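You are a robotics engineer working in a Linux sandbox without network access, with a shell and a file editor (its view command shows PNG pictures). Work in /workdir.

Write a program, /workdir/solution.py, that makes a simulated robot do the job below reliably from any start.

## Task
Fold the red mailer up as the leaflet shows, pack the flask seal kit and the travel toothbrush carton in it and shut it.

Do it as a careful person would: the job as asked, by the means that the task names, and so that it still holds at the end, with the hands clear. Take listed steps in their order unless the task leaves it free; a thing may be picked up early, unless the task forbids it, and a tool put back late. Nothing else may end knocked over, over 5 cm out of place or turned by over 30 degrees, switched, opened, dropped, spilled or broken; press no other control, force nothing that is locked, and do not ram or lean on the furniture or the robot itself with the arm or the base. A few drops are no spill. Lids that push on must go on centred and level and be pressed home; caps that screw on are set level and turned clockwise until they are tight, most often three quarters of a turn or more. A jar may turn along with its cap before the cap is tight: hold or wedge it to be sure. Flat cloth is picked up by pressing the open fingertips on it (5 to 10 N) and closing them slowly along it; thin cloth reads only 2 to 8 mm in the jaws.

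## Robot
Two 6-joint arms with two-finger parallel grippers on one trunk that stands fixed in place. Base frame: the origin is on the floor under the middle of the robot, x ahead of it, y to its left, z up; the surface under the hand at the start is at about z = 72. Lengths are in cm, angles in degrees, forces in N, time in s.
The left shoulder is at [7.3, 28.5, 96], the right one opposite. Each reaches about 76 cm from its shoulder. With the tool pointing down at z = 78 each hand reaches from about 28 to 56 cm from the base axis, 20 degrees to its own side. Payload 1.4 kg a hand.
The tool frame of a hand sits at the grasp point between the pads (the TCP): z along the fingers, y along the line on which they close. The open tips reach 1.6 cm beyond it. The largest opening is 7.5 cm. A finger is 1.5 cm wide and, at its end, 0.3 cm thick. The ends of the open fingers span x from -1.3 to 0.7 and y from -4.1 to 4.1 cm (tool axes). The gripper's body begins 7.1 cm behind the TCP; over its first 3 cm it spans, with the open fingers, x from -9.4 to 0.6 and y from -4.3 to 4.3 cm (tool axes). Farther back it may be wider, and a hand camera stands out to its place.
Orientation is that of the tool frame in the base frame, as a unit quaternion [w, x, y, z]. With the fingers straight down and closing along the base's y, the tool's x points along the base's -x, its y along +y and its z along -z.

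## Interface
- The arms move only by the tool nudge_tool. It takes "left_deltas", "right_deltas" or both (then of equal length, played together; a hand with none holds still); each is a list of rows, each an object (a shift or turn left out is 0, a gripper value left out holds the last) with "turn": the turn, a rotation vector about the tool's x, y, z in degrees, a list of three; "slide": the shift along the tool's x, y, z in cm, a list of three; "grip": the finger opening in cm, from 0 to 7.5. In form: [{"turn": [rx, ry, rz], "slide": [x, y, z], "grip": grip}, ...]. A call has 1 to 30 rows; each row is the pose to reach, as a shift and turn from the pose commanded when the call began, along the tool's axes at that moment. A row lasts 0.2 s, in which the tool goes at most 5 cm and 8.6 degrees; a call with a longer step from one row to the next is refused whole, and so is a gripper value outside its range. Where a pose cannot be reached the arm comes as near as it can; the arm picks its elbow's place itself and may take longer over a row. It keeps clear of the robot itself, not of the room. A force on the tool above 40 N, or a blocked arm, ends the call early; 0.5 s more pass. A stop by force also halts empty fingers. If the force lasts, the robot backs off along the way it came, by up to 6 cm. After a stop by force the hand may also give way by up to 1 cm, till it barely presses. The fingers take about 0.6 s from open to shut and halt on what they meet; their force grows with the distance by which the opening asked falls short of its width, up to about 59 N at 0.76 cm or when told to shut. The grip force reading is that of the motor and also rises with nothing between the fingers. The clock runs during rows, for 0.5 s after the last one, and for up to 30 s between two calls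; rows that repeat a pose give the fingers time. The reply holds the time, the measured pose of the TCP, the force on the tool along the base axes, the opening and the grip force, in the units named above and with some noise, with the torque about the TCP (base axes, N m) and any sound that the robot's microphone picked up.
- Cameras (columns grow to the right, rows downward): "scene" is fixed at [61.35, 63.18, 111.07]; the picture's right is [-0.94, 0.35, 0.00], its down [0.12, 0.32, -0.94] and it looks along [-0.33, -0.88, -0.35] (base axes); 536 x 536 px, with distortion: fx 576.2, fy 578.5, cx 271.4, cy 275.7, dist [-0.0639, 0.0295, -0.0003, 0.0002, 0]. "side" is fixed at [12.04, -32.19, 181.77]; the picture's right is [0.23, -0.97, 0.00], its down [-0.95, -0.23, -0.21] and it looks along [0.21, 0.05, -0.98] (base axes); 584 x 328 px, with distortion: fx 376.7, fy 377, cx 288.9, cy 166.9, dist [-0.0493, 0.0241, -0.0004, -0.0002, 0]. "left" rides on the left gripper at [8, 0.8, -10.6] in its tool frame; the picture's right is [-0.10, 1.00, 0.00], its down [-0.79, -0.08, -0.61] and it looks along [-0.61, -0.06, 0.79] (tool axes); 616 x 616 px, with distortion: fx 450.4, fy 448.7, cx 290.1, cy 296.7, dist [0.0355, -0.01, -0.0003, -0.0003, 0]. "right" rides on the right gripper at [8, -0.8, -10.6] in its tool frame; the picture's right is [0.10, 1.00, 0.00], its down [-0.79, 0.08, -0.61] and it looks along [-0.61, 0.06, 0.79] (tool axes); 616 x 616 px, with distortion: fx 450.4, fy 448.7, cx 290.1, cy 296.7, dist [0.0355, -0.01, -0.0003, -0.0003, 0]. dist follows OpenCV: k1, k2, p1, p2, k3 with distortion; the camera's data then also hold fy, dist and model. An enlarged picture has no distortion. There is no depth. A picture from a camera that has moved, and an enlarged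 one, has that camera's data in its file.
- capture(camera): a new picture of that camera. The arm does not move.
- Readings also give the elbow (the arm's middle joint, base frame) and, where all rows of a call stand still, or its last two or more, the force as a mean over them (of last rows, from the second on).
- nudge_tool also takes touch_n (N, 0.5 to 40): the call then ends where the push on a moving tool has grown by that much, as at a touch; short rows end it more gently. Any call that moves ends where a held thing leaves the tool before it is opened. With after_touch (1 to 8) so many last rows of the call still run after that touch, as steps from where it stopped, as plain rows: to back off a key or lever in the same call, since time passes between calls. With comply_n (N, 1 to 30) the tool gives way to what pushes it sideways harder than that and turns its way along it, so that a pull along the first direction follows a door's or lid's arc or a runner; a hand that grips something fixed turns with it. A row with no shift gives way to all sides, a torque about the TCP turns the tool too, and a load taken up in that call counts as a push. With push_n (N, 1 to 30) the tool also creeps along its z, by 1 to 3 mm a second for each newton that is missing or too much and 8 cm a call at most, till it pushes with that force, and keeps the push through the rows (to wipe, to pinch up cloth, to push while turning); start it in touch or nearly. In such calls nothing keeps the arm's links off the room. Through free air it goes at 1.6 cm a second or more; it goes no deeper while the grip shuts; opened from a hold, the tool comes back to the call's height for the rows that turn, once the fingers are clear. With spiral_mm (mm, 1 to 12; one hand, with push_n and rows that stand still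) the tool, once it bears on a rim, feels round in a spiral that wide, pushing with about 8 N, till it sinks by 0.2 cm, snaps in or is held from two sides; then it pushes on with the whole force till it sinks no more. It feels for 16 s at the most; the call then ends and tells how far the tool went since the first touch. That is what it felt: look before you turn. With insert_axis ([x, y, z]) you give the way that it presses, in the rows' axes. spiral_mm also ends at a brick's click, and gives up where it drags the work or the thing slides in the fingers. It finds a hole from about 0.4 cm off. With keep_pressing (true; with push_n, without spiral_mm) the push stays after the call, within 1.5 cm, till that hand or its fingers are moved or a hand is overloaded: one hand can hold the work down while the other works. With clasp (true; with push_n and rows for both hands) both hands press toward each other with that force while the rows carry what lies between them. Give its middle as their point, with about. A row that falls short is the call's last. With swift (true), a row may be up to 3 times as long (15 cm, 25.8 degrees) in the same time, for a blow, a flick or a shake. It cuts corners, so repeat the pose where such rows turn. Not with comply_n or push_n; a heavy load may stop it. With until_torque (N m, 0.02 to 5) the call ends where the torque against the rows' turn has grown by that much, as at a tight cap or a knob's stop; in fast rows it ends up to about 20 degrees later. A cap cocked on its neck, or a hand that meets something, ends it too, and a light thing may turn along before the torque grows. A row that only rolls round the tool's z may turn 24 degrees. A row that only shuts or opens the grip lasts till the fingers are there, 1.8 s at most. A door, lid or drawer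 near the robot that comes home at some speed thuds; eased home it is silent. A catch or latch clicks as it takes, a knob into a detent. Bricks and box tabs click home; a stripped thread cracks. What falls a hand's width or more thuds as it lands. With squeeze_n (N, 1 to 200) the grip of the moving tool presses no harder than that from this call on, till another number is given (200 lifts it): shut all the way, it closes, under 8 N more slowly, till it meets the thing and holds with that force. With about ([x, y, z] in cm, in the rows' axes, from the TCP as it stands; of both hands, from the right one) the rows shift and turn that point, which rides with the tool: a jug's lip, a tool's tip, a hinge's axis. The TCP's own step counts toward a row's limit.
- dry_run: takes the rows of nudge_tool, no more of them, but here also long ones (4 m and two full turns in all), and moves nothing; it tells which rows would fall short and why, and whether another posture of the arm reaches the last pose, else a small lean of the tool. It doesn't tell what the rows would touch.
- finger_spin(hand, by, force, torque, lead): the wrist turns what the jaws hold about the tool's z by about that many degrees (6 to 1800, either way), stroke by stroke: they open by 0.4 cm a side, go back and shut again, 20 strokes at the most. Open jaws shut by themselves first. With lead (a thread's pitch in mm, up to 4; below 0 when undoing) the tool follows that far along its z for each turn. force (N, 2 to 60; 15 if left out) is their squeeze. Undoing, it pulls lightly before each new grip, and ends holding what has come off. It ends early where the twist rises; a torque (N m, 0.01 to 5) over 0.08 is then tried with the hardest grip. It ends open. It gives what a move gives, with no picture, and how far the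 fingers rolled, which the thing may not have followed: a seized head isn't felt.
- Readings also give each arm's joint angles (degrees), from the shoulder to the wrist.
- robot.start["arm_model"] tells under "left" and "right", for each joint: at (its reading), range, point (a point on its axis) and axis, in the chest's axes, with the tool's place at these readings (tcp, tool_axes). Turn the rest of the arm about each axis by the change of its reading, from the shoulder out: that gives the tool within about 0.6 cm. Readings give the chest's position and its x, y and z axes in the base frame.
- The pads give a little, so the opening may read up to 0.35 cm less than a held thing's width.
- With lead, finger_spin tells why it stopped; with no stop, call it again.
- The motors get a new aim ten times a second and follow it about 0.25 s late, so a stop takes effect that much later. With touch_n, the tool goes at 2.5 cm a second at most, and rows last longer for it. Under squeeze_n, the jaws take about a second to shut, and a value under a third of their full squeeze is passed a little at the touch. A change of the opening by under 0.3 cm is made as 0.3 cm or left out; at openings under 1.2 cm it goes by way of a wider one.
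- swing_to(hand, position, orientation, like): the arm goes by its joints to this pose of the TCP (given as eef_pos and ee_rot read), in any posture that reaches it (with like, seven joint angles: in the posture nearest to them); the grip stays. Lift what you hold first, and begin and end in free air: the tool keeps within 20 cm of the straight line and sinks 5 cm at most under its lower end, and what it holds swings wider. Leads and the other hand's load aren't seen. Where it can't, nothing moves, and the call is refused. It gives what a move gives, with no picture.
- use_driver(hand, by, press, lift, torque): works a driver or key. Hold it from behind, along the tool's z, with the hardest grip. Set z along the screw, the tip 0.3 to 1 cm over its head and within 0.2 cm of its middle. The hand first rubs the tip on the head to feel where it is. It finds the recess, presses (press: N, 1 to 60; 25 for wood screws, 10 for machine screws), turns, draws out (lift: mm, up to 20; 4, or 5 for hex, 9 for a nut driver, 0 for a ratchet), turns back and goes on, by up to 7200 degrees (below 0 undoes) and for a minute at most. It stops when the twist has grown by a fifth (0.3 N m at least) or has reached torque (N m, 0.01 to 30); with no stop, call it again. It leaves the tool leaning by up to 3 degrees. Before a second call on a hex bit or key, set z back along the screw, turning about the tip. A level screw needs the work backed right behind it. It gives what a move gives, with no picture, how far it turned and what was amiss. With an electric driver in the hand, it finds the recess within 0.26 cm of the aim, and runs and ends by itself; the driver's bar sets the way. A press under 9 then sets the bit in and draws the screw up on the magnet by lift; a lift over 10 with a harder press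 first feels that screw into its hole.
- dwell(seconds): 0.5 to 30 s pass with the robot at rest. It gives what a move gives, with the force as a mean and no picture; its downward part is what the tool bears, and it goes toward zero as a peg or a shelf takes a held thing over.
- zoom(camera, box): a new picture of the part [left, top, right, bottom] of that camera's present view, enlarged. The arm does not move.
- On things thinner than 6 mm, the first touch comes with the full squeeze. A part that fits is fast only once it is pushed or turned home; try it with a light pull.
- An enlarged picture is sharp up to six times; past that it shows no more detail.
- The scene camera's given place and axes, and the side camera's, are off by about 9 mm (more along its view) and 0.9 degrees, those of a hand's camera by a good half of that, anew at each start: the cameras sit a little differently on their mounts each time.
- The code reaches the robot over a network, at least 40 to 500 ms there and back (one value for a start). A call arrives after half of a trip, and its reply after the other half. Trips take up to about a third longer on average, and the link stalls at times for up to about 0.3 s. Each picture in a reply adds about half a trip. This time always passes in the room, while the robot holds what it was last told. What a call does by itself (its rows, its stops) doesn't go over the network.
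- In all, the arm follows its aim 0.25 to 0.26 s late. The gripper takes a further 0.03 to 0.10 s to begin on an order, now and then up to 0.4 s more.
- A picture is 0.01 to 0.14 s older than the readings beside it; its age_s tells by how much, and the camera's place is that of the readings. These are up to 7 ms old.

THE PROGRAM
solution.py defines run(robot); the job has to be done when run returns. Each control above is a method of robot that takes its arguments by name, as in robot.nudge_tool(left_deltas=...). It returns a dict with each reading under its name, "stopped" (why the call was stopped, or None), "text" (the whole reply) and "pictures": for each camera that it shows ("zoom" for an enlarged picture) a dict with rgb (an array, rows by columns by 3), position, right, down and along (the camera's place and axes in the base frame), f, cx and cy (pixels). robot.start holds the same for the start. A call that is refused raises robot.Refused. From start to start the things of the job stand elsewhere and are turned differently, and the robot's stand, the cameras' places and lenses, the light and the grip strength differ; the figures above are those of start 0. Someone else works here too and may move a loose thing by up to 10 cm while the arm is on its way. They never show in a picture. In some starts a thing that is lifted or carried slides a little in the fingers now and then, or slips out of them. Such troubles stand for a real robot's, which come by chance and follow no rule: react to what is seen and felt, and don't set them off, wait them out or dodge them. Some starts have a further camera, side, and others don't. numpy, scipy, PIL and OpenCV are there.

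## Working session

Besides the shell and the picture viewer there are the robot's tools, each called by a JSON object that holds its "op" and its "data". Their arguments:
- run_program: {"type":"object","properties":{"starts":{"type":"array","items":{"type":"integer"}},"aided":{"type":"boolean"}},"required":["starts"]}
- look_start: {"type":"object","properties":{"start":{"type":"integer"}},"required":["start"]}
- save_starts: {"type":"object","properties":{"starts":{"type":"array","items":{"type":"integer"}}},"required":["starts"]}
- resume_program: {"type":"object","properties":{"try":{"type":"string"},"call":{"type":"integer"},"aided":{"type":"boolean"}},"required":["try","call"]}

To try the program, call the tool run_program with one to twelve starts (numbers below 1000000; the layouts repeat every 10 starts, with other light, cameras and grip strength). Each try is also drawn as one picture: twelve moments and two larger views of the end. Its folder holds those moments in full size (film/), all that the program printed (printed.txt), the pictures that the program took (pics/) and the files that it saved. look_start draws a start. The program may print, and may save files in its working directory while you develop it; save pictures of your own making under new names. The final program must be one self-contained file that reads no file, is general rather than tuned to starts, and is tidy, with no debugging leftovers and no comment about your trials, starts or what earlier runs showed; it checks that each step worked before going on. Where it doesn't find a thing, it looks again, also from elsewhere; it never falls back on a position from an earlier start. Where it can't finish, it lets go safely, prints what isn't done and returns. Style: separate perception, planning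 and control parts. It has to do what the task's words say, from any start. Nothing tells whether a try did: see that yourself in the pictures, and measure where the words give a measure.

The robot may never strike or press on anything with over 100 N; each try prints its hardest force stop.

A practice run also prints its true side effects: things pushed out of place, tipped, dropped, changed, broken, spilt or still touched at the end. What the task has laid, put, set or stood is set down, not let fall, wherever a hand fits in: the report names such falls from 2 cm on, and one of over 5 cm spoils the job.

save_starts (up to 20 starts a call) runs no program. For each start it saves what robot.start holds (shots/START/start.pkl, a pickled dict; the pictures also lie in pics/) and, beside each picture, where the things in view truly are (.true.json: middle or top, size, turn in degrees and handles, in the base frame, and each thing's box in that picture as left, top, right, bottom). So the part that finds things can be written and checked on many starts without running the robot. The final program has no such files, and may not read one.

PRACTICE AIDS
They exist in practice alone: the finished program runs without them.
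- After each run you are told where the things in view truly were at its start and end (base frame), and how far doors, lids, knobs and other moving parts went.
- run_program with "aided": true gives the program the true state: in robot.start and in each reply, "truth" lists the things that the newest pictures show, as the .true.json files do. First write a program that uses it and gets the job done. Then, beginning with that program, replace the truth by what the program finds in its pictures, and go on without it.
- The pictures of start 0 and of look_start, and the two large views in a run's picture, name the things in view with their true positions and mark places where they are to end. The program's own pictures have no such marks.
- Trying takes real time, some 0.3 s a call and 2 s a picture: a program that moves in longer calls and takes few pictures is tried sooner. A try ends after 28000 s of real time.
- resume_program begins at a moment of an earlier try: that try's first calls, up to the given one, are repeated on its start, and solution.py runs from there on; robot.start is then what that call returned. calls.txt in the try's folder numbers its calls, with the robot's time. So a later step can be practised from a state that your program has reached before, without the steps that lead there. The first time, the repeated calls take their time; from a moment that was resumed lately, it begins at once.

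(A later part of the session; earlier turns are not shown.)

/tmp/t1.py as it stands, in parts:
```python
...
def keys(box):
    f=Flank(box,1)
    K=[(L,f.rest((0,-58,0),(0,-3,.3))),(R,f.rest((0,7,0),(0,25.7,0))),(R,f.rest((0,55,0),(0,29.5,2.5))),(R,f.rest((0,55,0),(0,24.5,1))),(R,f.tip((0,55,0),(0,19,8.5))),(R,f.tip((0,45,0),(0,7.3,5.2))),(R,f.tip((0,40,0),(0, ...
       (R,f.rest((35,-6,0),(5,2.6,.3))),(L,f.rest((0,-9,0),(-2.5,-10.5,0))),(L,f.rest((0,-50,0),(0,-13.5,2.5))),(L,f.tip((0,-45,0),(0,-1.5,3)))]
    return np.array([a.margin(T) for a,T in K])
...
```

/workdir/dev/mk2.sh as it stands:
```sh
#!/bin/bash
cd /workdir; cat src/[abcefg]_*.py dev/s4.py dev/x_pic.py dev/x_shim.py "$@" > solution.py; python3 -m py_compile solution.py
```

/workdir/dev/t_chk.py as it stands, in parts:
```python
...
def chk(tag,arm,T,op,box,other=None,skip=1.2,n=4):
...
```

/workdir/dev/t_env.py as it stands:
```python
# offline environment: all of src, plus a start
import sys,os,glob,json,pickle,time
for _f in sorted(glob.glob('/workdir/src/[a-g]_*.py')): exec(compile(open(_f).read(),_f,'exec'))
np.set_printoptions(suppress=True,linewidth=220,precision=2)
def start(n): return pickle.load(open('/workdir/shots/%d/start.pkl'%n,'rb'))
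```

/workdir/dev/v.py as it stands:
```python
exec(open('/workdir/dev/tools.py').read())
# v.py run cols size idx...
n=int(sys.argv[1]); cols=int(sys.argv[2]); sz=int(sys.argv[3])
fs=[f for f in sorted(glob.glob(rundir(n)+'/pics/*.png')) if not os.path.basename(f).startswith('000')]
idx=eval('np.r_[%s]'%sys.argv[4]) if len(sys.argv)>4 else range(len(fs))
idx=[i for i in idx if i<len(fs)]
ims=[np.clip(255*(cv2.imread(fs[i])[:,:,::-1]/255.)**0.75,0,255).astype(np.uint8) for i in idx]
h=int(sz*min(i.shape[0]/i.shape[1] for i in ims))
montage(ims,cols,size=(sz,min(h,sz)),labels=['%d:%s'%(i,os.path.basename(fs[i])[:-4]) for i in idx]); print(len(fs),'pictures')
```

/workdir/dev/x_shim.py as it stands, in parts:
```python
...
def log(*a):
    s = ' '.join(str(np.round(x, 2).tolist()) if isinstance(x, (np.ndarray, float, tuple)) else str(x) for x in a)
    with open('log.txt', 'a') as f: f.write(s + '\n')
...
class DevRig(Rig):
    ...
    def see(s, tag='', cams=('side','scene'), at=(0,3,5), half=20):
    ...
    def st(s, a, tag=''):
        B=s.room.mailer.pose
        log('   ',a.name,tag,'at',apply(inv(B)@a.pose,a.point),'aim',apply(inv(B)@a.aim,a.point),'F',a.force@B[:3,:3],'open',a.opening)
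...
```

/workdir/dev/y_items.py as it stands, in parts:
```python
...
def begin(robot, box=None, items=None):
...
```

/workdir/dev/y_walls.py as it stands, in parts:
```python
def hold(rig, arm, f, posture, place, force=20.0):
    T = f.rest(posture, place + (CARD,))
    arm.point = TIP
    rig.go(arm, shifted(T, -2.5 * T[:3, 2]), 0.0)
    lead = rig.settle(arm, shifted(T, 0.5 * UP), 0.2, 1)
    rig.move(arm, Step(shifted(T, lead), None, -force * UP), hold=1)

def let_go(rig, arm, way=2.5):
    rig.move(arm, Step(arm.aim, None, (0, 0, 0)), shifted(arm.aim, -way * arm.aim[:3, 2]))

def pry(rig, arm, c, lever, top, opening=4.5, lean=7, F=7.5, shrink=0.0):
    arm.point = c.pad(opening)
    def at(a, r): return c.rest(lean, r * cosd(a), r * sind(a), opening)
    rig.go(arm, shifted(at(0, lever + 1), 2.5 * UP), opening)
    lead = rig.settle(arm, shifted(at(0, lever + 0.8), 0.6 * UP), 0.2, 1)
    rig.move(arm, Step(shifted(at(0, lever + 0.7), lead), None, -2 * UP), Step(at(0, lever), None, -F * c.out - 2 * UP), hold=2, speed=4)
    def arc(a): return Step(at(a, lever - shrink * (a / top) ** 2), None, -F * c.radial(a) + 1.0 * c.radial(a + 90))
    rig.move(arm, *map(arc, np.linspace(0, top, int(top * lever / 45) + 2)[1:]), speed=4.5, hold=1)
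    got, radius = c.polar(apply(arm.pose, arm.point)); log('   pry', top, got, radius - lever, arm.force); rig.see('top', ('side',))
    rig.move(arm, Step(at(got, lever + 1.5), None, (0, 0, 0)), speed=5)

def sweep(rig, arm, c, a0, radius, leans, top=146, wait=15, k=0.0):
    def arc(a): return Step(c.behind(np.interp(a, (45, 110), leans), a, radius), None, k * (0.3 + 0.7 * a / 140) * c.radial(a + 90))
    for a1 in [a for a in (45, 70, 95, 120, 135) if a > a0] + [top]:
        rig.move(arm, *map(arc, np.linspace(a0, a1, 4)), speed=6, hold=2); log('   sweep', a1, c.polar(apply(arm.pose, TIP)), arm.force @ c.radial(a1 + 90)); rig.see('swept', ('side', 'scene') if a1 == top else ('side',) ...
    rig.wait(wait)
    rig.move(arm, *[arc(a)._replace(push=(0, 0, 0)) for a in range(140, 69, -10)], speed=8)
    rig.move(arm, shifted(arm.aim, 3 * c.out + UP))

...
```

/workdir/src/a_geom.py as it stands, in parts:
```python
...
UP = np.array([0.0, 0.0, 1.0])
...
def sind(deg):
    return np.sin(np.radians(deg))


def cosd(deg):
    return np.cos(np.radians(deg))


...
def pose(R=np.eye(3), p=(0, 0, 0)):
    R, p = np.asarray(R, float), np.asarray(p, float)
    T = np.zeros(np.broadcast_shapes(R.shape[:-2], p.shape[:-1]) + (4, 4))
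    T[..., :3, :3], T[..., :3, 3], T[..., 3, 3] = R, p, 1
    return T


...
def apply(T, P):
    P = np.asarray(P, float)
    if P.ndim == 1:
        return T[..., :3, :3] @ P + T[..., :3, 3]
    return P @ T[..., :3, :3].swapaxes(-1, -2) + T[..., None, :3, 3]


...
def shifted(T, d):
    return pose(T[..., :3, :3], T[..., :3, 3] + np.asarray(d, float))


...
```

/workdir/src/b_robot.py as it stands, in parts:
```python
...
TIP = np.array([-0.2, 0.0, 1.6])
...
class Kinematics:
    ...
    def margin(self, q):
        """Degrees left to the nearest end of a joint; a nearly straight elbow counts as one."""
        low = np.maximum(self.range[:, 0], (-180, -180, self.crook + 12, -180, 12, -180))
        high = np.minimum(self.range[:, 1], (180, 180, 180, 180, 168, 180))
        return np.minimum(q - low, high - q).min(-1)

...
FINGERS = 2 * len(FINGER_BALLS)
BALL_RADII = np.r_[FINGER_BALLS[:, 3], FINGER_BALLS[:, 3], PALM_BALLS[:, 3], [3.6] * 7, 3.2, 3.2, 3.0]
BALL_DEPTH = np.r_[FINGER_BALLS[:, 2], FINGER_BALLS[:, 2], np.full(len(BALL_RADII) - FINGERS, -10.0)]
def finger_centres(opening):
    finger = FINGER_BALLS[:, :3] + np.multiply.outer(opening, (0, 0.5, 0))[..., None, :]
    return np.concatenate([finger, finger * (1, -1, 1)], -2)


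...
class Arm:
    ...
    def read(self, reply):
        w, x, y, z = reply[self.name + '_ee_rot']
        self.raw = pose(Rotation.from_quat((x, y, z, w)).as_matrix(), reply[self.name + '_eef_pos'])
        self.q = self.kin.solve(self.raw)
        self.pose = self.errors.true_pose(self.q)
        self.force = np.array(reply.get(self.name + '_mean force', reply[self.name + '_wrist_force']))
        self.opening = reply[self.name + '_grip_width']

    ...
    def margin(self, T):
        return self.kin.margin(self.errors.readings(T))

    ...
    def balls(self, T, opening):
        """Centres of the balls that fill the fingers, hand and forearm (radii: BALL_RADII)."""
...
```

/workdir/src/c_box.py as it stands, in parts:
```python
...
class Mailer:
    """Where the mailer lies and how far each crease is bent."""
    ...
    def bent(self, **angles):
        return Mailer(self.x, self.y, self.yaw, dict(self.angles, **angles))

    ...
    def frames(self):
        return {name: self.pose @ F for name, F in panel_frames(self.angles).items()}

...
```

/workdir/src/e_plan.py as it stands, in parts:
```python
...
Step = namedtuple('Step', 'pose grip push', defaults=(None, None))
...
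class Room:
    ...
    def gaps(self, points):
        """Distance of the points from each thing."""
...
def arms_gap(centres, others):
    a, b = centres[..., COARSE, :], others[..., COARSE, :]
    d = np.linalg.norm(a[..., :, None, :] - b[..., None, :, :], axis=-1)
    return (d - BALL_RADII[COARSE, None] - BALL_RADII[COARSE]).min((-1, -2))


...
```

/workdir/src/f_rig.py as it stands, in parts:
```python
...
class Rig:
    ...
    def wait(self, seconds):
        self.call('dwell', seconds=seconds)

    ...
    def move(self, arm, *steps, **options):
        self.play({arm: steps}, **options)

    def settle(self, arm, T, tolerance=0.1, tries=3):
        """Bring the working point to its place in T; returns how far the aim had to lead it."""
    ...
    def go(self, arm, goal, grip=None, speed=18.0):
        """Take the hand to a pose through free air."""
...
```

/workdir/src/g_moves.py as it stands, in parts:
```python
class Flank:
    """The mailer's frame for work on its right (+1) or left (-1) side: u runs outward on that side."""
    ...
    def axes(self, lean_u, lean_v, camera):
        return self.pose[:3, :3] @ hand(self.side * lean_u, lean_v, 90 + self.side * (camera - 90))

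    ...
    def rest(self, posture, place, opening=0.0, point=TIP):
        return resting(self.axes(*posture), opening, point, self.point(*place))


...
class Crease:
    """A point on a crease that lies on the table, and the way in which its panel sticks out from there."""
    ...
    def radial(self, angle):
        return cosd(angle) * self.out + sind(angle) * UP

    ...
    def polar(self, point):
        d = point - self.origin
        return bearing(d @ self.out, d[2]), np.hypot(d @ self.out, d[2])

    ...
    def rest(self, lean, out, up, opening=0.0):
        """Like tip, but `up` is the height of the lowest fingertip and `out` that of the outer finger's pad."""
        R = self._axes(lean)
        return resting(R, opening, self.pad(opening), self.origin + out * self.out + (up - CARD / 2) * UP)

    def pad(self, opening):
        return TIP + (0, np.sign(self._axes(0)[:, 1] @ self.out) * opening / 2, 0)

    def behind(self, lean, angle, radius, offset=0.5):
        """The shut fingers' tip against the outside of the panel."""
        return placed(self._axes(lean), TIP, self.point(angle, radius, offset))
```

{"op": "resume_program", "data": {"try": "029_start4", "call": 36, "aided": true}}

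```text
start 4: the program ran to its end; ended at 196 s after 81 calls; force stops 0; side effects: none; picture: runs/036_start4/film.png
truly, at the start (base frame, cm): red mailer middle [45.6, 6.1, 72.1], turned -102.0 degrees; flask seal kit middle [56.2, 40.2, 72.9], turned -168.0 degrees; red mailer inside top [46.0, 6.0, 72.3], turned -102.0 degrees; travel toothbrush carton middle [52.6, -21.5, 72.9], turned -156.0 degrees; red mailer right inner wall middle [41.3, -13.3, 72.1], turned to -0.0 degrees (shut 90.0, open 0.0); red mailer right wall top middle [42.0, -10.0, 72.1], turned to -0.0 degrees (shut 90.0, open 0.0); red mailer left inner wall middle [49.9, 25.5, 72.1], turned to -0.0 degrees (shut 90.0, open 0.0)
truly, at the end (base frame, cm): red mailer middle [43.2, 8.2, 72.1], turned -180.0 degrees; flask seal kit middle [56.2, 40.2, 72.9], turned -168.0 degrees; red mailer inside top [43.2, 7.8, 72.3], turned -180.0 degrees; travel toothbrush carton middle [42.0, -41.6, 72.9], turned -180.0 degrees; red mailer lid middle [43.2, 0.4, 83.1], turned to -2.0 degrees (shut 90.0, open 0.0); red mailer back wall middle [43.2, 2.3, 75.2], turned to 77.4 degrees (shut 90.0, open 0.0); red mailer front wall middle [43.2, 16.4, 72.2], turned to 0.9 degrees (shut 90.0, open 0.0); red mailer tuck flap middle [43.2, -1.5, 90.7], turned to 1.2 degrees (shut 90.0, open 0.0); red mailer right lid wing middle [32.2, 0.4, 83.1], turned to 0.0 degrees (shut 90.0, open 0.0); red mailer left lid wing middle [54.2, 0.4, 83.1], turned to 0.1 degrees (shut 90.0, open 0.0); red mailer right back ear middle [31.5, 2.3, 75.1], turned to -1.4 degrees (shut 90.0, open 0.0); red mailer right front ear middle [31.4, 16.3, 72.2], turned to 0.0 degrees (shut 90.0, open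 0.0); red mailer left back ear middle [55.0, 2.3, 75.1], turned to -1.4 degrees (shut 90.0, open 0.0); red mailer left front ear middle [54.9, 16.4, 72.2], turned to 0.0 degrees (shut 90.0, open 0.0); red mailer right outer wall middle [30.2, 8.1, 72.2], turned to 0.0 degrees (shut 90.0, open 0.0); red mailer left outer wall middle [56.2, 8.2, 72.2], turned to 0.0 degrees (shut 90.0, open 0.0)
truly, parts that move: red mailer right inner wall turns from 90 (shut) to 0 (open) degrees: -0 at the start, -0 to -0 on the way, -0 at the end; red mailer right wall top turns from 90 (shut) to 0 (open) degrees: -0 at the start, -0 to -0 on the way, 0 at the end; red mailer left inner wall turns from 90 (shut) to 0 (open) degrees: -0 at the start, -0 to -0 on the way, -0 at the end; red mailer front wall turns from 90 (shut) to 0 (open) degrees: -0 at the start, -0 to 3.5 on the way, 0.9 at the end; red mailer right lid wing turns from 90 (shut) to 0 (open) degrees: 0 at the start, 0 to 0 on the way, 0 at the end; red mailer tuck flap turns from 90 (shut) to 0 (open) degrees: 0 at the start, -0.4 to 3.7 on the way, 1.2 at the end; red mailer right front ear turns from 90 (shut) to 0 (open) degrees: 0 at the start, 0 to 0 on the way, 0 at the end; red mailer left front ear turns from 90 (shut) to 0 (open) degrees: 0 at the start, 0 to 0 on the way, 0 at the end
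```

```bash
cd /workdir; dev/lg;python3 dev/v.py 36 5 360
```

```text
   item kit [56.2, 40.2, 72.9] -168.0 0 [7.5, 5.2, 1.8]
   item carton [42.0, -41.6, 72.9] -180.0 0 [12.5, 3.2, 1.8]
   pry 38 43.14 -2.93 [0.4, -0.2, -1.0]
   tilt 3 [43.3, 8.7, 72.4]
#11 top box 43.3 8.7 180 back=3
   tilt 3 [43.3, 8.7, 72.4]
#13 front pried box 43.3 8.7 180 back=3
    left  at [-0.04, -10.56, 0.25] aim [0.0, -9.65, 0.47] F [-0.2, -4.1, -0.4] open 0.0
   tilt 3 [43.3, 8.7, 72.4]
#18 under box 43.3 8.7 180 back=3
   tilt 3 [43.2, 8.2, 72.4]
#20 let go box 43.2 8.2 180 back=3
#24 held box 43.1 8.1 -180 back=4 front=4
   sweep 45 [56.17, 5.42] -3.09
#26 swept box 43.1 8.1 -180 back=4
   sweep 70 [81.29, 5.62] -1.7
#28 swept box 43.1 8.1 -180 back=4
   sweep 95 [102.88, 5.75] -1.03
#30 swept box 43.1 8.1 -180 back=4
   sweep 120 [125.37, 5.48] -1.71
#32 swept box 43.1 8.1 -180 back=4
   sweep 135 [142.11, 5.02] -1.6
#34 swept box 43.1 8.1 -180 back=4
   sweep 146 [155.9, 4.74] -1.64
#37 swept box 43.1 8.1 -180 back=4
   tilt 4 [43.2, 8.1, 72.5]
#43 front done box 43.2 8.1 -180 back=4
#48 held box 43.2 8.2 -180 back=4
    right  at [-0.21, 24.09, 0.82] aim [-0.25, 23.8, 0.93] F [-2.0, 2.6, -1.8] open 0.0
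#52 under box 43.2 8.2 -180 back=10 lid=2
    right  at [-0.05, 21.53, 3.87] aim [0.0, 21.25, 4.0] F [-3.98, 3.23, -2.03] open 0.0
#54 up box 43.2 8.2 -180 back=18 flap=2 lid=7
    right  at [0.08, 17.56, 6.76] aim [0.0, 17.25, 7.0] F [-1.75, 1.75, -1.73] open 0.0
#56 up box 43.2 8.2 -180 back=28 flap=4 lid=13
    right  at [0.27, 15.69, 7.33] aim [0.0, 14.55, 7.0] F [-0.8, 8.14, 2.93] open 0.0
#58 up box 43.2 8.2 -180 back=14 lid=39
    right  at [0.07, 12.81, 4.59] aim [0.0, 12.25, 4.9] F [3.57, 3.74, 2.24] open 0.0
#60 up box 43.2 8.2 -180 back=18 lid=42
    right  at [-0.25, 11.72, 3.34] aim [0.0, 10.05, 4.1] F [6.42, 8.15, 3.58] open 0.0
#62 up box 43.2 8.2 -180 back=20 lid=40
   sweep 70 [69.45, 6.23] -4.52
#64 swept box 43.2 8.2 -180 back=69 lid=27
   sweep 95 [95.29, 6.38] -4.02
#66 swept box 43.2 8.2 -180 back=94 lid=27
   sweep 120 [116.05, 6.41] -7.35
#68 swept box 43.2 8.2 -180 back=115 lid=14
>> 69 the left forearm leant on something, up to 10 N
   sweep 135 [125.49, 6.31] -9.86
#70 swept box 43.2 8.2 -180 back=124 flap=3
   sweep 146 [135.92, 6.25] -10.86
#73 swept box 43.2 8.2 -180 back=135 back_earL=-1 back_earR=-1 flap=1 lid=-23
#78 free box 43.2 8.3 -180 back=78 back_earL=-1 back_earR=-1 flap=1 lid=-2
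#81 back done box 43.2 8.2 -180 back=77 back_earL=-1 back_earR=-1 flap=1 lid=-2
32 pictures
```

```bash
cd /workdir; python3 dev/v.py 36 4 450 '0,2,3,5,17,18,19,20,21,23,26,27'
```

```text
32 pictures
```

View /tmp/a.png

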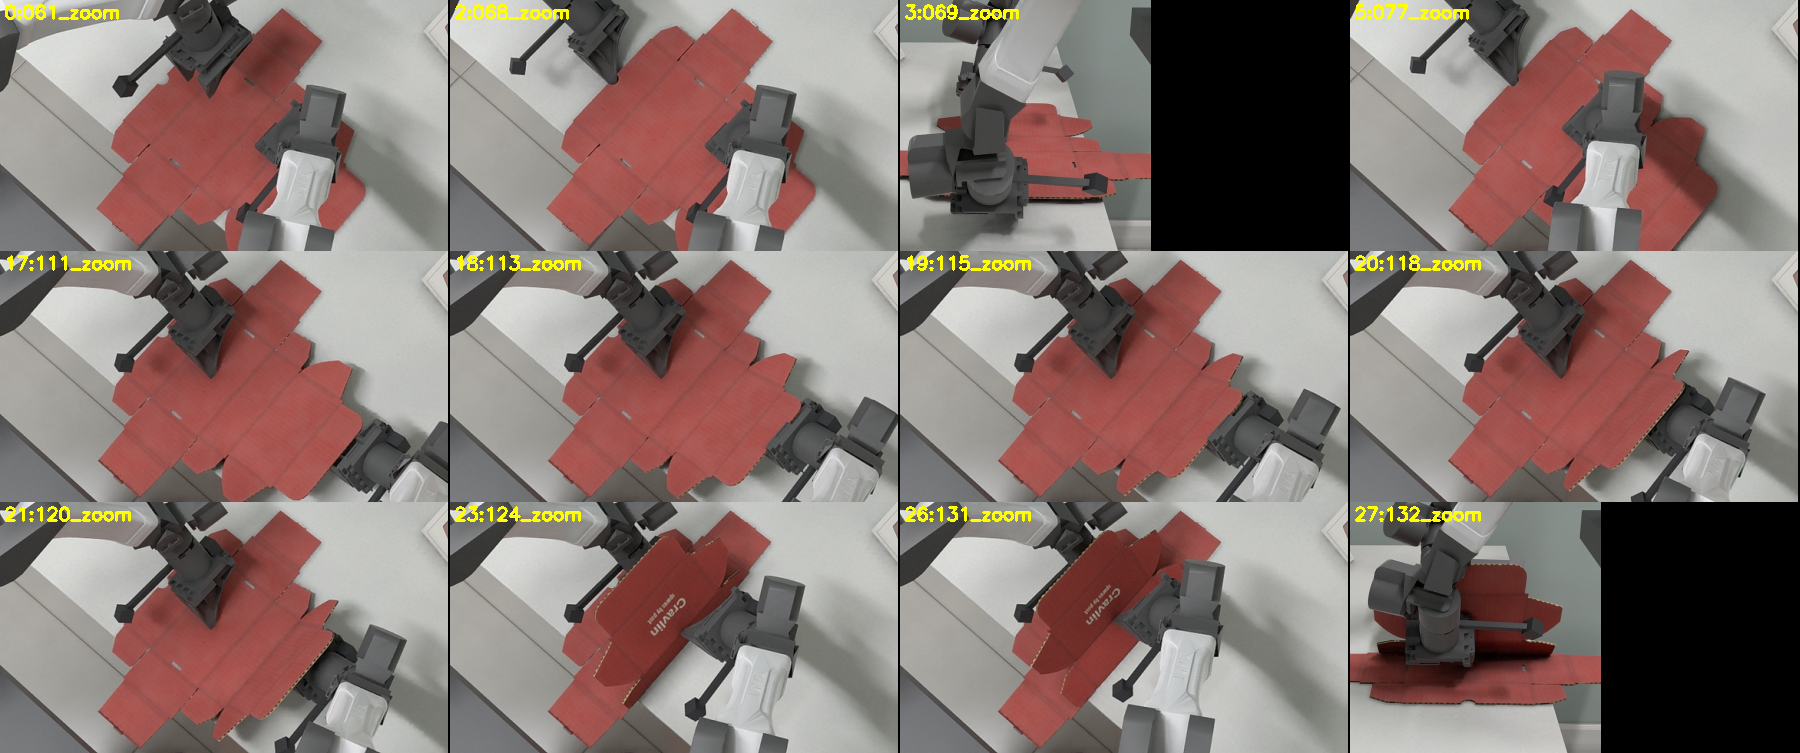

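```bash
cd /workdir; cat > dev/e13.py <<'EOF'

def attempt(rig, c, lever, F, lift, angles, opening=4.5, lean=7, speed=4.5):
    arm = rig.left; arm.point = c.pad(opening)
    def at(a, r): return c.rest(lean, r * cosd(a), r * sind(a), opening)
    rig.go(arm, shifted(at(0, lever + 1.8), 2.5 * UP), opening)
    lead = rig.settle(arm, shifted(at(0, lever + 1.6), 0.6 * UP), 0.15, 2)
    rig.move(arm, Step(shifted(at(0, lever + 1.5), lead), None, -2 * UP), Step(at(0, lever), None, -F * c.out - 2 * UP), hold=2, speed=4); rig.st(arm, 'pushed')
    def arc(a): return Step(at(a, lever), None, -F * c.radial(a) + lift * c.radial(a + 90))
    a0 = 0
    for a in angles:
        rig.move(arm, arc((a + a0) / 2), arc(a), speed=speed); rig.st(arm, a); rig.see('', ('side',)); a0 = a
        t = rig.fresh.get('red mailer front wall'); log('      ', t and t['centre'], c.polar(apply(arm.pose, arm.point)))
        if c.polar(apply(arm.pose, arm.point))[1] < lever - 1.7: break
    rig.move(arm, Step(at(a, lever + 1.5), None, (0, 0, 0)), speed=5); rig.see('after', ('side',))

def run(robot):
    rig = begin(robot, Mailer(43.3, 8.7, 180), dict(kit=(56.2, 40.2, -168), carton=(42, -41.6, 180)))
    L, R = rig.left, rig.right
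    try:
        f = Flank(rig.room.mailer, 1)
        hold(rig, R, f, (10, 30, 0), (-2.0, 8.5))
        attempt(rig, Crease(f, (-2.0, 5.15), (0, -1), 0), 16.6, 7.5, 1.0, (4, 8, 12, 16, 20, 25, 30))
        let_go(rig, R)
        hold(rig, R, f, (10, 40, 0), (0, 1.0))
        attempt(rig, Crease(f, (0, -5.15), (0, -1), 0), 5.5, 9.5, 3.0, (10, 20, 30, 40), opening=2.5, lean=9)
        let_go(rig, R)
    except Trouble as e:
        log('TROUBLE', e); rig.see('end')
EOF
dev/mk2.sh dev/y_items.py dev/y_drag.py dev/y_walls.py dev/e13.py && python3 dev/mock2.py 4
```

```text
ok 31 calls 46 s robot 1 s cpu
```

{"op": "resume_program", "data": {"try": "029_start4", "call": 36, "aided": true}}

```text
start 4: the program ran to its end; ended at 119 s after 46 calls; force stops 0; side effects: none; picture: runs/037_start4/film.png
truly, at the start (base frame, cm): red mailer middle [45.6, 6.1, 72.1], turned -102.0 degrees; flask seal kit middle [56.2, 40.2, 72.9], turned -168.0 degrees; red mailer inside top [46.0, 6.0, 72.3], turned -102.0 degrees; travel toothbrush carton middle [52.6, -21.5, 72.9], turned -156.0 degrees; red mailer right inner wall middle [41.3, -13.3, 72.1], turned to -0.0 degrees (shut 90.0, open 0.0); red mailer right wall top middle [42.0, -10.0, 72.1], turned to -0.0 degrees (shut 90.0, open 0.0); red mailer left inner wall middle [49.9, 25.5, 72.1], turned to -0.0 degrees (shut 90.0, open 0.0)
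truly, at the end (base frame, cm): red mailer middle [43.3, 8.7, 72.5], turned 180.0 degrees; flask seal kit middle [56.2, 40.2, 72.9], turned -168.0 degrees; red mailer inside top [43.3, 8.3, 72.6], turned 180.0 degrees; travel toothbrush carton middle [42.0, -41.6, 72.9], turned -180.0 degrees; red mailer front wall middle [43.3, 17.0, 73.0], turned to 0.0 degrees (shut 90.0, open 0.0); red mailer back wall middle [43.2, 0.4, 72.2], turned to 3.8 degrees (shut 90.0, open 0.0); red mailer right back ear middle [31.5, 0.6, 72.2], turned to 0.0 degrees (shut 90.0, open 0.0); red mailer right front ear middle [31.6, 16.9, 73.0], turned to 0.0 degrees (shut 90.0, open 0.0); red mailer right outer wall middle [30.3, 8.8, 72.5], turned to 0.3 degrees (shut 90.0, open 0.0); red mailer lid middle [43.2, -7.7, 72.2], turned to 0.1 degrees (shut 90.0, open 0.0); red mailer left front ear middle [55.1, 16.8, 73.0], turned to 0.0 degrees (shut 90.0, open 0.0); red mailer left back ear middle [55.0, 0.5, 72.2], turned to 0.0 degrees (shut 90.0, open 0.0); red mailer left outer wall middle [56.3, 8.7, 72.5], turned to 0.3 degrees (shut 90.0, open 0.0); red mailer right wall top middle [26.8, 8.8, 72.5], turned to 0.0 degrees (shut 90.0, open 0.0); red mailer right lid wing middle [32.2, -7.6, 72.2], turned to 0.1 degrees (shut 90.0, open 0.0); red mailer left lid wing middle [54.2, -7.8, 72.2], turned to 0.1 degrees (shut 90.0, open 0.0)
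truly, parts that move: red mailer right inner wall turns from 90 (shut) to 0 (open) degrees: -0 at the start, -0 to -0 on the way, -0 at the end; red mailer right wall top turns from 90 (shut) to 0 (open) degrees: -0 at the start, -0 to -0 on the way, 0 at the end; red mailer left inner wall turns from 90 (shut) to 0 (open) degrees: -0 at the start, -0 to -0 on the way, -0 at the end; red mailer front wall turns from 90 (shut) to 0 (open) degrees: -0 at the start, -0 to 12.6 on the way, 0 at the end; red mailer right lid wing turns from 90 (shut) to 0 (open) degrees: 0 at the start, 0 to 0.1 on the way, 0.1 at the end; red mailer tuck flap turns from 90 (shut) to 0 (open) degrees: 0 at the start, 0 to 0 on the way, 0 at the end; red mailer right front ear turns from 90 (shut) to 0 (open) degrees: 0 at the start, 0 to 0 on the way, 0 at the end; red mailer left front ear turns from 90 (shut) to 0 (open) degrees: 0 at the start, 0 to 0 on the way, 0 at the end
```

```bash
cd /workdir; dev/lg
```

```text
   item kit [56.2, 40.2, 72.9] -168.0 0 [7.5, 5.2, 1.8]
   item carton [42.0, -41.6, 72.9] -180.0 0 [12.5, 3.2, 1.8]
    left pushed at [-1.99, -11.0, 0.04] aim [-2.0, -11.45, -0.0] F [3.33, -8.64, 3.25] open 4.58
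    left 4 at [-2.0, -10.98, 1.26] aim [-2.0, -11.41, 1.16] F [0.1, -7.5, -2.3] open 4.56
   tilt 4 [43.3, 8.7, 72.5]
#12  box 43.3 8.7 180 back=4 front=1
       [43.3, 16.9, 73.1] [4.02, 16.17]
    left 8 at [-1.99, -10.89, 2.17] aim [-2.0, -11.29, 2.31] F [-1.1, -6.5, -1.8] open 4.56
   tilt 6 [43.3, 8.7, 72.7]
#14  box 43.3 8.7 180 back=6 front=2 outerL=1 outerR=1
       [43.3, 16.9, 73.8] [7.24, 16.17]
    left 12 at [-1.98, -10.73, 3.3] aim [-2.0, -11.09, 3.45] F [-1.0, -5.7, -1.0] open 4.56
   tilt 10 [43.3, 8.6, 73.0]
#16  box 43.3 8.6 180 back=10 front=4 outerL=1 outerR=1
       [43.3, 16.7, 74.6] [11.28, 16.19]
    left 16 at [-1.97, -10.53, 4.31] aim [-2.0, -10.91, 4.58] F [1.2, -7.7, -2.2] open 4.58
   tilt 12 [43.3, 8.6, 73.3]
#18  box 43.3 8.6 180 back=12 front=6 outerL=1 outerR=1
       [43.3, 16.6, 75.4] [15.02, 16.13]
    left 20 at [-1.95, -10.27, 5.31] aim [-2.0, -10.55, 5.68] F [-0.4, -6.0, -0.5] open 4.56
   tilt 16 [43.3, 8.5, 73.6]
#20  box 43.3 8.5 180 back=16 front=7 outerL=1 outerR=1
       [43.3, 16.3, 76.1] [18.69, 16.17]
    left 25 at [-1.94, -9.94, 6.46] aim [-2.0, -10.09, 7.02] F [0.6, -7.0, -2.0] open 4.58
   tilt 20 [43.3, 8.4, 73.9]
#22  box 43.3 8.4 180 back=20 front=7 outerL=1 outerR=1
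       [43.3, 16.0, 77.1] [23.04, 16.18]
    left 30 at [-1.57, -6.45, 7.91] aim [-2.0, -9.53, 8.3] F [-2.3, 0.9, -0.8] open 4.52
   tilt 2 [43.3, 8.7, 72.3]
#24  box 43.3 8.7 180 back=2
       [43.3, 17.0, 72.7] [34.56, 13.72]
   tilt 2 [43.3, 8.7, 72.3]
#26 after box 43.3 8.7 180 back=2
    left pushed at [-0.26, -10.21, 0.11] aim [0.0, -10.65, 0.01] F [1.64, -9.62, 2.44] open 2.57
    left 10 at [-0.29, -10.1, 0.89] aim [0.0, -10.57, 0.96] F [-2.6, -8.3, -5.1] open 2.57
#37  box 43.3 8.7 180 back=3 front=8
       [43.3, 17.0, 72.6] [8.7, 5.01]
    left 20 at [-0.29, -10.02, 1.31] aim [0.0, -10.32, 1.89] F [0.0, -8.9, -3.6] open 2.59
#39  box 43.3 8.7 180 back=3 front=13
       [43.3, 16.9, 72.8] [13.57, 5.01]
    left 30 at [-0.26, -9.86, 1.74] aim [0.0, -9.91, 2.76] F [-7.0, -2.2, -5.7] open 2.54
#41  box 43.3 8.7 180 back=3
       [43.3, 17.0, 72.1] [18.91, 4.98]
    left 40 at [-0.2, -5.23, 3.43] aim [0.0, -9.36, 3.54] F [1.4, -1.4, -0.8] open 2.52
#43  box 43.3 8.7 180 back=3
       [43.3, 17.0, 72.1] [88.69, 3.3]
#45 after box 43.3 8.7 180 back=3
```

```bash
cd /workdir; python3 - <<'EOF'
s=open('dev/y_walls.py').read()
s=s.replace("lever + 1), 2.5 * UP)","lever + 1.8), 2.5 * UP)").replace("lever + 0.8), 0.6 * UP), 0.2, 1)","lever + 1.6), 0.6 * UP), 0.15, 2)").replace("lever + 0.7), lead)","lever + 1.5), lead)").replace("+ 1.0 * c.radial(a + 90))","+ 1.5 * c.radial(a + 90))").replace("Step(at(got, lever + 1.5), None","Step(at(got, lever + 2.2), None")
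a=s.index('def sweep'); s=s[:a]+'''def sweep(rig, arm, c, a0, radius, leans, top=143, wait=15, k=4.5):
    def arc(a): return Step(c.behind(np.interp(a, (45, 110), leans), a, radius), None, k * c.radial(a + 90))
    for a1 in [a for a in (70, 120) if a > a0] + [top]:
        rig.move(arm, *map(arc, np.linspace(a0, a1, 6)), speed=6, hold=2); log('   sweep', a1, c.polar(apply(arm.pose, TIP)), arm.force @ c.radial(a1 + 90)); rig.see('swept', ('side', 'scene') if a1 == top else ('side',)); a0 = a1
    rig.wait(wait)
    rig.move(arm, *[arc(a)._replace(push=(0, 0, 0)) for a in range(130, 69, -10)], speed=8)
    rig.move(arm, shifted(arm.aim, 3 * c.out + UP))

def front_wall(rig):
    L, R = rig.left, rig.right
    f = Flank(rig.room.mailer, 1)
    hold(rig, R, f, (10, 30, 0), (0, 8.5))
    pry(rig, L, Crease(f, (0, 5.15), (0, -1), 0), 15.8, 36, F=10, opening=2.5, lean=9)
    box = rig.see('front pried', ('side',))
    L.point = TIP; c = Crease(f, (2.7, -5.15), (0, -1), 0)
    rig.room.mailer = box.bent(front=25, back=0)
    rig.go(L, c.rest(50, 8.5, 2), 0.0)
    lead = rig.settle(L, c.rest(50, 7.3, 0.5), 0.2, 1)
    rig.move(L, *[shifted(c.rest(50, v, w), lead) for v, w in ((6.3, .2), (4.8, .2))], speed=5, hold=1); rig.st(L); rig.see('under', ('side', 'scene'))
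    let_go(rig, R); f = Flank(rig.see('let go', ('side',)), 1); c = Crease(f, (2.7, -5.15), (0, -1), 0)
    hold(rig, R, f, (10, 35, 0), (2.7, 1.0)); rig.see('held', ('side',))
    sweep(rig, L, c, 15, 5.2, (50, 45))
    let_go(rig, R); rig.see('front done')

def back_wall(rig):
    L, R = rig.left, rig.right
    f = Flank(rig.room.mailer, 1)
    R.point = TIP; c = Crease(f, (0, 5.15), (0, 1), 0)
    rig.go(R, c.rest(55, 24.5, 1.5), 0.0)
    rig.room.mailer = rig.room.mailer.bent(front=55)
    hold(rig, L, f, (0, -40, 0), (0, 0.7)); rig.see('held', ('side',))
    lead = rig.settle(R, c.rest(55, 23, 0.5), 0.2, 1)
    rig.move(R, *[shifted(c.rest(55, v, w), lead) for v, w in ((21.5, .4), (19, .7))], speed=5, hold=1); rig.st(R); rig.see('under', ('side',))
    for way in (((15, 19), (30, 18.5)), ((43, 18), (55, 17)), ((63, 15), (68, 13)), ((72, 9), (72, 6.3))):
        rig.move(R, *[Step(c.behind(55, a, r), None, 25 / r * c.radial(a + 90)) for a, r in way], speed=8, hold=2); rig.st(R); rig.see('up', ('side',))
    sweep(rig, R, c, 72, 6.0, (58, 43))
    rig.see('free'); let_go(rig, L, 7); rig.see('back done')
'''
open('dev/y_walls.py','w').write(s)
EOF
dev/mk2.sh dev/y_items.py dev/y_drag.py dev/y_walls.py dev/e11.py && python3 dev/mock2.py 4 100
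```

```text
.32] 0.54
#64 swept box 43.3 8.7 -180 
#69 free box 43.3 8.7 -180 
#72 back done box 43.3 8.7 -180 

ok 72 calls 132 s robot 1 s cpu
```

{"op": "resume_program", "data": {"try": "029_start4", "call": 36, "aided": true}}

```text
start 4: the program ran to its end; ended at 189 s after 69 calls; force stops 0; side effects: none; picture: runs/038_start4/film.png
truly, at the start (base frame, cm): red mailer middle [45.6, 6.1, 72.1], turned -102.0 degrees; flask seal kit middle [56.2, 40.2, 72.9], turned -168.0 degrees; red mailer inside top [46.0, 6.0, 72.3], turned -102.0 degrees; travel toothbrush carton middle [52.6, -21.5, 72.9], turned -156.0 degrees; red mailer right inner wall middle [41.3, -13.3, 72.1], turned to -0.0 degrees (shut 90.0, open 0.0); red mailer right wall top middle [42.0, -10.0, 72.1], turned to -0.0 degrees (shut 90.0, open 0.0); red mailer left inner wall middle [49.9, 25.5, 72.1], turned to -0.0 degrees (shut 90.0, open 0.0)
truly, at the end (base frame, cm): red mailer middle [43.1, 7.7, 72.2], turned -179.0 degrees; flask seal kit middle [56.2, 40.2, 72.9], turned -168.0 degrees; red mailer inside top [43.1, 7.3, 72.3], turned -179.0 degrees; travel toothbrush carton middle [42.0, -41.6, 72.9], turned -180.0 degrees; red mailer front wall middle [43.0, 14.2, 75.0], turned to 65.2 degrees (shut 90.0, open 0.0); red mailer lid middle [43.1, 0.4, 83.2], turned to -0.4 degrees (shut 90.0, open 0.0); red mailer back wall middle [43.1, 2.0, 75.3], turned to 79.0 degrees (shut 90.0, open 0.0); red mailer tuck flap middle [43.1, -1.1, 90.9], turned to 1.3 degrees (shut 90.0, open 0.0); red mailer right front ear middle [31.2, 14.1, 74.9], turned to -1.1 degrees (shut 90.0, open 0.0); red mailer right lid wing middle [32.1, 0.3, 83.2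], turned to 0.0 degrees (shut 90.0, open 0.0); red mailer left lid wing middle [54.1, 0.5, 83.2], turned to 0.0 degrees (shut 90.0, open 0.0); red mailer left front ear middle [54.8, 14.3, 74.9], turned to -1.1 degrees (shut 90.0, open 0.0); red mailer right back ear middle [31.4, 1.8, 75.1], turned to -1.2 degrees (shut 90.0, open 0.0); red mailer left back ear middle [54.9, 2.0, 75.1], turned to -1.2 degrees (shut 90.0, open 0.0); red mailer right outer wall middle [30.1, 7.6, 72.1], turned to -0.0 degrees (shut 90.0, open 0.0); red mailer left outer wall middle [56.1, 7.8, 72.2], turned to 0.0 degrees (shut 90.0, open 0.0)
truly, parts that move: red mailer right inner wall turns from 90 (shut) to 0 (open) degrees: -0 at the start, -0 to -0 on the way, 0 at the end; red mailer right wall top turns from 90 (shut) to 0 (open) degrees: -0 at the start, -0 to -0 on the way, 0 at the end; red mailer left inner wall turns from 90 (shut) to 0 (open) degrees: -0 at the start, -0 to -0 on the way, -0 at the end; red mailer front wall turns from 90 (shut) to 0 (open) degrees: -0 at the start, -0 to 137 on the way, 65.2 at the end; red mailer right lid wing turns from 90 (shut) to 0 (open) degrees: 0 at the start, 0 to 0 on the way, 0 at the end; red mailer tuck flap turns from 90 (shut) to 0 (open) degrees: 0 at the start, 0 to 3 on the way, 1.3 at the end; red mailer right front ear turns from 90 (shut) to 0 (open) degrees: 0 at the start, -4.5 to 0 on the way, -1.1 at the end; red mailer left front ear turns from 90 (shut) to 0 (open) degrees: 0 at the start, -4.5 to 0 on the way, -1.1 at the end
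```

```bash
cd /workdir; dev/lg
```

```text
   item kit [56.2, 40.2, 72.9] -168.0 0 [7.5, 5.2, 1.8]
   item carton [42.0, -41.6, 72.9] -180.0 0 [12.5, 3.2, 1.8]
   pry 36 34.16 -0.45 [2.1, 7.0, 2.3]
   tilt 31 [43.3, 7.9, 74.8]
#12 top box 43.3 7.9 180 back=31 front=6 outerL=2 outerR=2
   tilt 5 [43.3, 8.7, 72.6]
#14 front pried box 43.3 8.7 180 back=5
    left  at [2.84, -10.24, 0.2] aim [2.7, -9.95, 0.37] F [-1.7, -2.6, -0.6] open 0.0
   tilt 6 [43.3, 8.7, 72.7]
#19 under box 43.3 8.7 180 back=6 outerL=1 outerR=1
   tilt 6 [43.3, 8.7, 72.7]
#21 let go box 43.3 8.7 180 back=6 outerL=1 outerR=1
#25 held box 43.3 8.7 180 back=7 front=15
   sweep 70 [55.38, 4.67] -6.74
#27 swept box 43.3 8.7 180 back=7 front=57
   sweep 120 [112.4, 4.56] -5.03
#29 swept box 43.3 8.7 180 back=7 front=114
   sweep 143 [135.55, 4.54] -7.58
#32 swept box 43.3 8.7 180 back=7 front=136 front_earL=-3 front_earR=-3
   tilt 7 [43.3, 8.7, 72.8]
#38 front done box 43.3 8.7 180 back=7 front=81 front_earL=-1 front_earR=-1
#44 held box 43.4 7.2 178 back=8 front=54 front_earL=-1 front_earR=-1
    right  at [-0.87, 22.96, 0.92] aim [-0.84, 22.75, 0.98] F [-2.05, 1.53, -1.2] open 0.0
#48 under box 43.4 7.2 178 back=13 front=53 front_earL=-1 front_earR=-1 lid=2
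    right  at [-0.54, 19.76, 9.17] aim [-0.6, 19.91, 8.95] F [-3.39, 1.61, -2.93] open 0.0
#50 up box 43.4 7.2 178 back=29 flap=3 front=53 front_earL=-1 front_earR=-1 lid=10
    right  at [-0.4, 13.89, 13.83] aim [-0.38, 13.81, 13.77] F [-1.94, 2.09, -1.25] open 0.0
#52 up box 43.4 7.2 178 back=51 flap=2 front=53 front_earL=-1 front_earR=-1 lid=12
    right  at [-0.04, 8.81, 12.23] aim [-0.21, 8.98, 12.0] F [3.47, 3.55, 1.13] open 0.0
#54 up box 43.4 7.2 178 back=70 flap=1 front=53 front_earL=-1 front_earR=-1 lid=9
    right  at [-0.04, 5.56, 6.61] aim [-0.11, 6.07, 5.97] F [2.55, 5.0, 2.18] open 0.0
#56 up box 43.4 7.2 178 back=88 flap=1 front=53 front_earL=-1 front_earR=-1 lid=2
   sweep 120 [118.25, 5.62] -5.54
#58 swept box 43.4 7.2 178 back=131 flap=1 front=53 front_earL=-1 front_earR=-1 lid=1
   sweep 143 [127.97, 5.42] -12.6
#61 swept box 43.4 7.2 178 back=138 back_earL=-7 back_earR=-7 flap=1 front=53 front_earL=-1 front_earR=-1 lid=-11
#66 free box 43.4 7.2 178 back=80 back_earL=-1 back_earR=-1 flap=1 front=52 front_earL=-1 front_earR=-1
#69 back done box 43.1 7.7 -179 back=79 back_earL=-1 back_earR=-1 flap=1 front=65 front_earL=-1 front_earR=-1
```

```bash
cd /workdir; cat > dev/t_dp.py <<'EOF'
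exec(open('/workdir/dev/t_chk.py').read())
NEAR=np.flatnonzero(BALL_DEPTH[:FINGERS]>0.5)
def touch(Rs,F,spot,op=0.0):
    T=pose(Rs,apply(F,(*spot,0))-Rs@TIP); n=F[:3,2]
    d=((apply(T,finger_centres(op)[NEAR])-F[:3,3])@n+BALL_RADII[NEAR]).max(-1)
    return pose(Rs,T[...,:3,3]-d[...,None]*n)
def score(arm,T,box,other,skip=2.0,op=0,ignore=()):
    room.mailer=box; C=arm.balls(T,op)
    cl=(np.min([g for k,g in room.gaps(C).items() if k not in ignore],0)-BALL_RADII)[:,BALL_DEPTH<1.6-skip].min(1)
    mg=arm.margin(T); ag=arms_gap(C,other[0].balls(other[1],other[2])) if other else 99+0*mg
    return cl,mg,ag
def dp(arm,f,keys,other,P,lam=0.004,cap=0.8):
    """keys: (label, box, panel, spot)"""
    P=np.array(P,float); Rs=np.array([f.axes(*p) for p in P]); S=[]
    for lab,box,panel,spot in keys:
        T=touch(Rs,box.frames()[panel],spot); ok=arm.margin(T)>5
        cl=np.full(len(P),-9.); mg=cl.copy(); ag=cl.copy()
        cl[ok],mg[ok],ag[ok]=score(arm,T[ok],box,other)
        S.append((np.minimum(np.minimum(np.minimum(cl,mg/20),ag/4),cap),cl,mg,ag))
    idx=[np.argsort(-s[0])[:500] for s in S]
    cost=np.exp(-3*S[0][0][idx[0]]); back=[]
    for k in range(1,len(keys)):
        tr=np.einsum('aij,bij->ab',Rs[idx[k-1]],Rs[idx[k]]); ang=np.degrees(np.arccos(np.clip((tr-1)/2,-1,1)))
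        c=cost[:,None]+lam*ang**2/20; back.append(c.argmin(0)); cost=c.min(0)+np.exp(-3*S[k][0][idx[k]])
    j=cost.argmin(); path=[j]
    for b in back[::-1]: j=b[j]; path.append(j)
    for k,j in enumerate(path[::-1]):
        i=idx[k][j]; print('  ',keys[k][0],P[i].astype(int).tolist(),'c%.1f m%.0f a%.1f'%(S[k][1][i],S[k][2][i],S[k][3][i]))
EOF
cat > /tmp/t4.py <<'EOF'
exec(open('/workdir/dev/t_dp.py').read())
P=list(itertools.product(range(0,66,8),range(-48,33,8),range(-180,91,15)))
for X in (41,):
  box=Mailer(X,0,-90,dict(front=84,back=82)); f=Flank(box,1); l=Flank(box,-1)
  other=(L,l.rest((25,-25,-90),(-3,0,.26)),0); print('hold',L.margin(other[1])); chk('hold',L,other[1],0,box)
  print('back'); dp(R,f,[(a,box.bent(back_earR=a),'back_earR',(12.9,8.6)) for a in (0,20,45,70,95,120,140)],other,P)
  print('front'); dp(R,f,[(a,box.bent(back_earR=76,front_earR=a),'front_earR',(12.9,-8.6)) for a in (0,20,45,70,95,120,140)],other,P)
EOF
time python3 /tmp/t4.py
```

```text
hold 63.43671758630306
hold       m  63 q[ 39  44 112 -11  86  40] | lid:0.6(f7) base:0.8(f1) table:1.0(f1) front:1.3(palm) | tip base:0.0 table:0.3 
back
   0 [64, -16, -135] c-0.0 m15 a11.3
   20 [64, -8, -120] c0.4 m14 a10.9
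   45 [64, -16, -120] c0.8 m16 a9.9
   70 [64, -16, -120] c1.2 m17 a8.4
   95 [64, -24, -120] c1.4 m21 a6.7
   120 [64, -24, -120] c1.3 m23 a5.3
   140 [64, -32, -120] c0.9 m23 a4.5
front
   0 [56, -32, -135] c0.5 m17 a10.8
   20 [56, -32, -135] c0.8 m21 a10.3
   45 [56, -24, -135] c1.0 m26 a9.2
   70 [56, -16, -135] c1.2 m25 a7.9
   95 [56, -8, -135] c1.3 m24 a6.6
   120 [56, -8, -135] c1.2 m25 a5.3
   140 [56, -8, -135] c0.8 m25 a4.4
real	0m8.213s
user	0m6.391s
sys	0m1.576s
```

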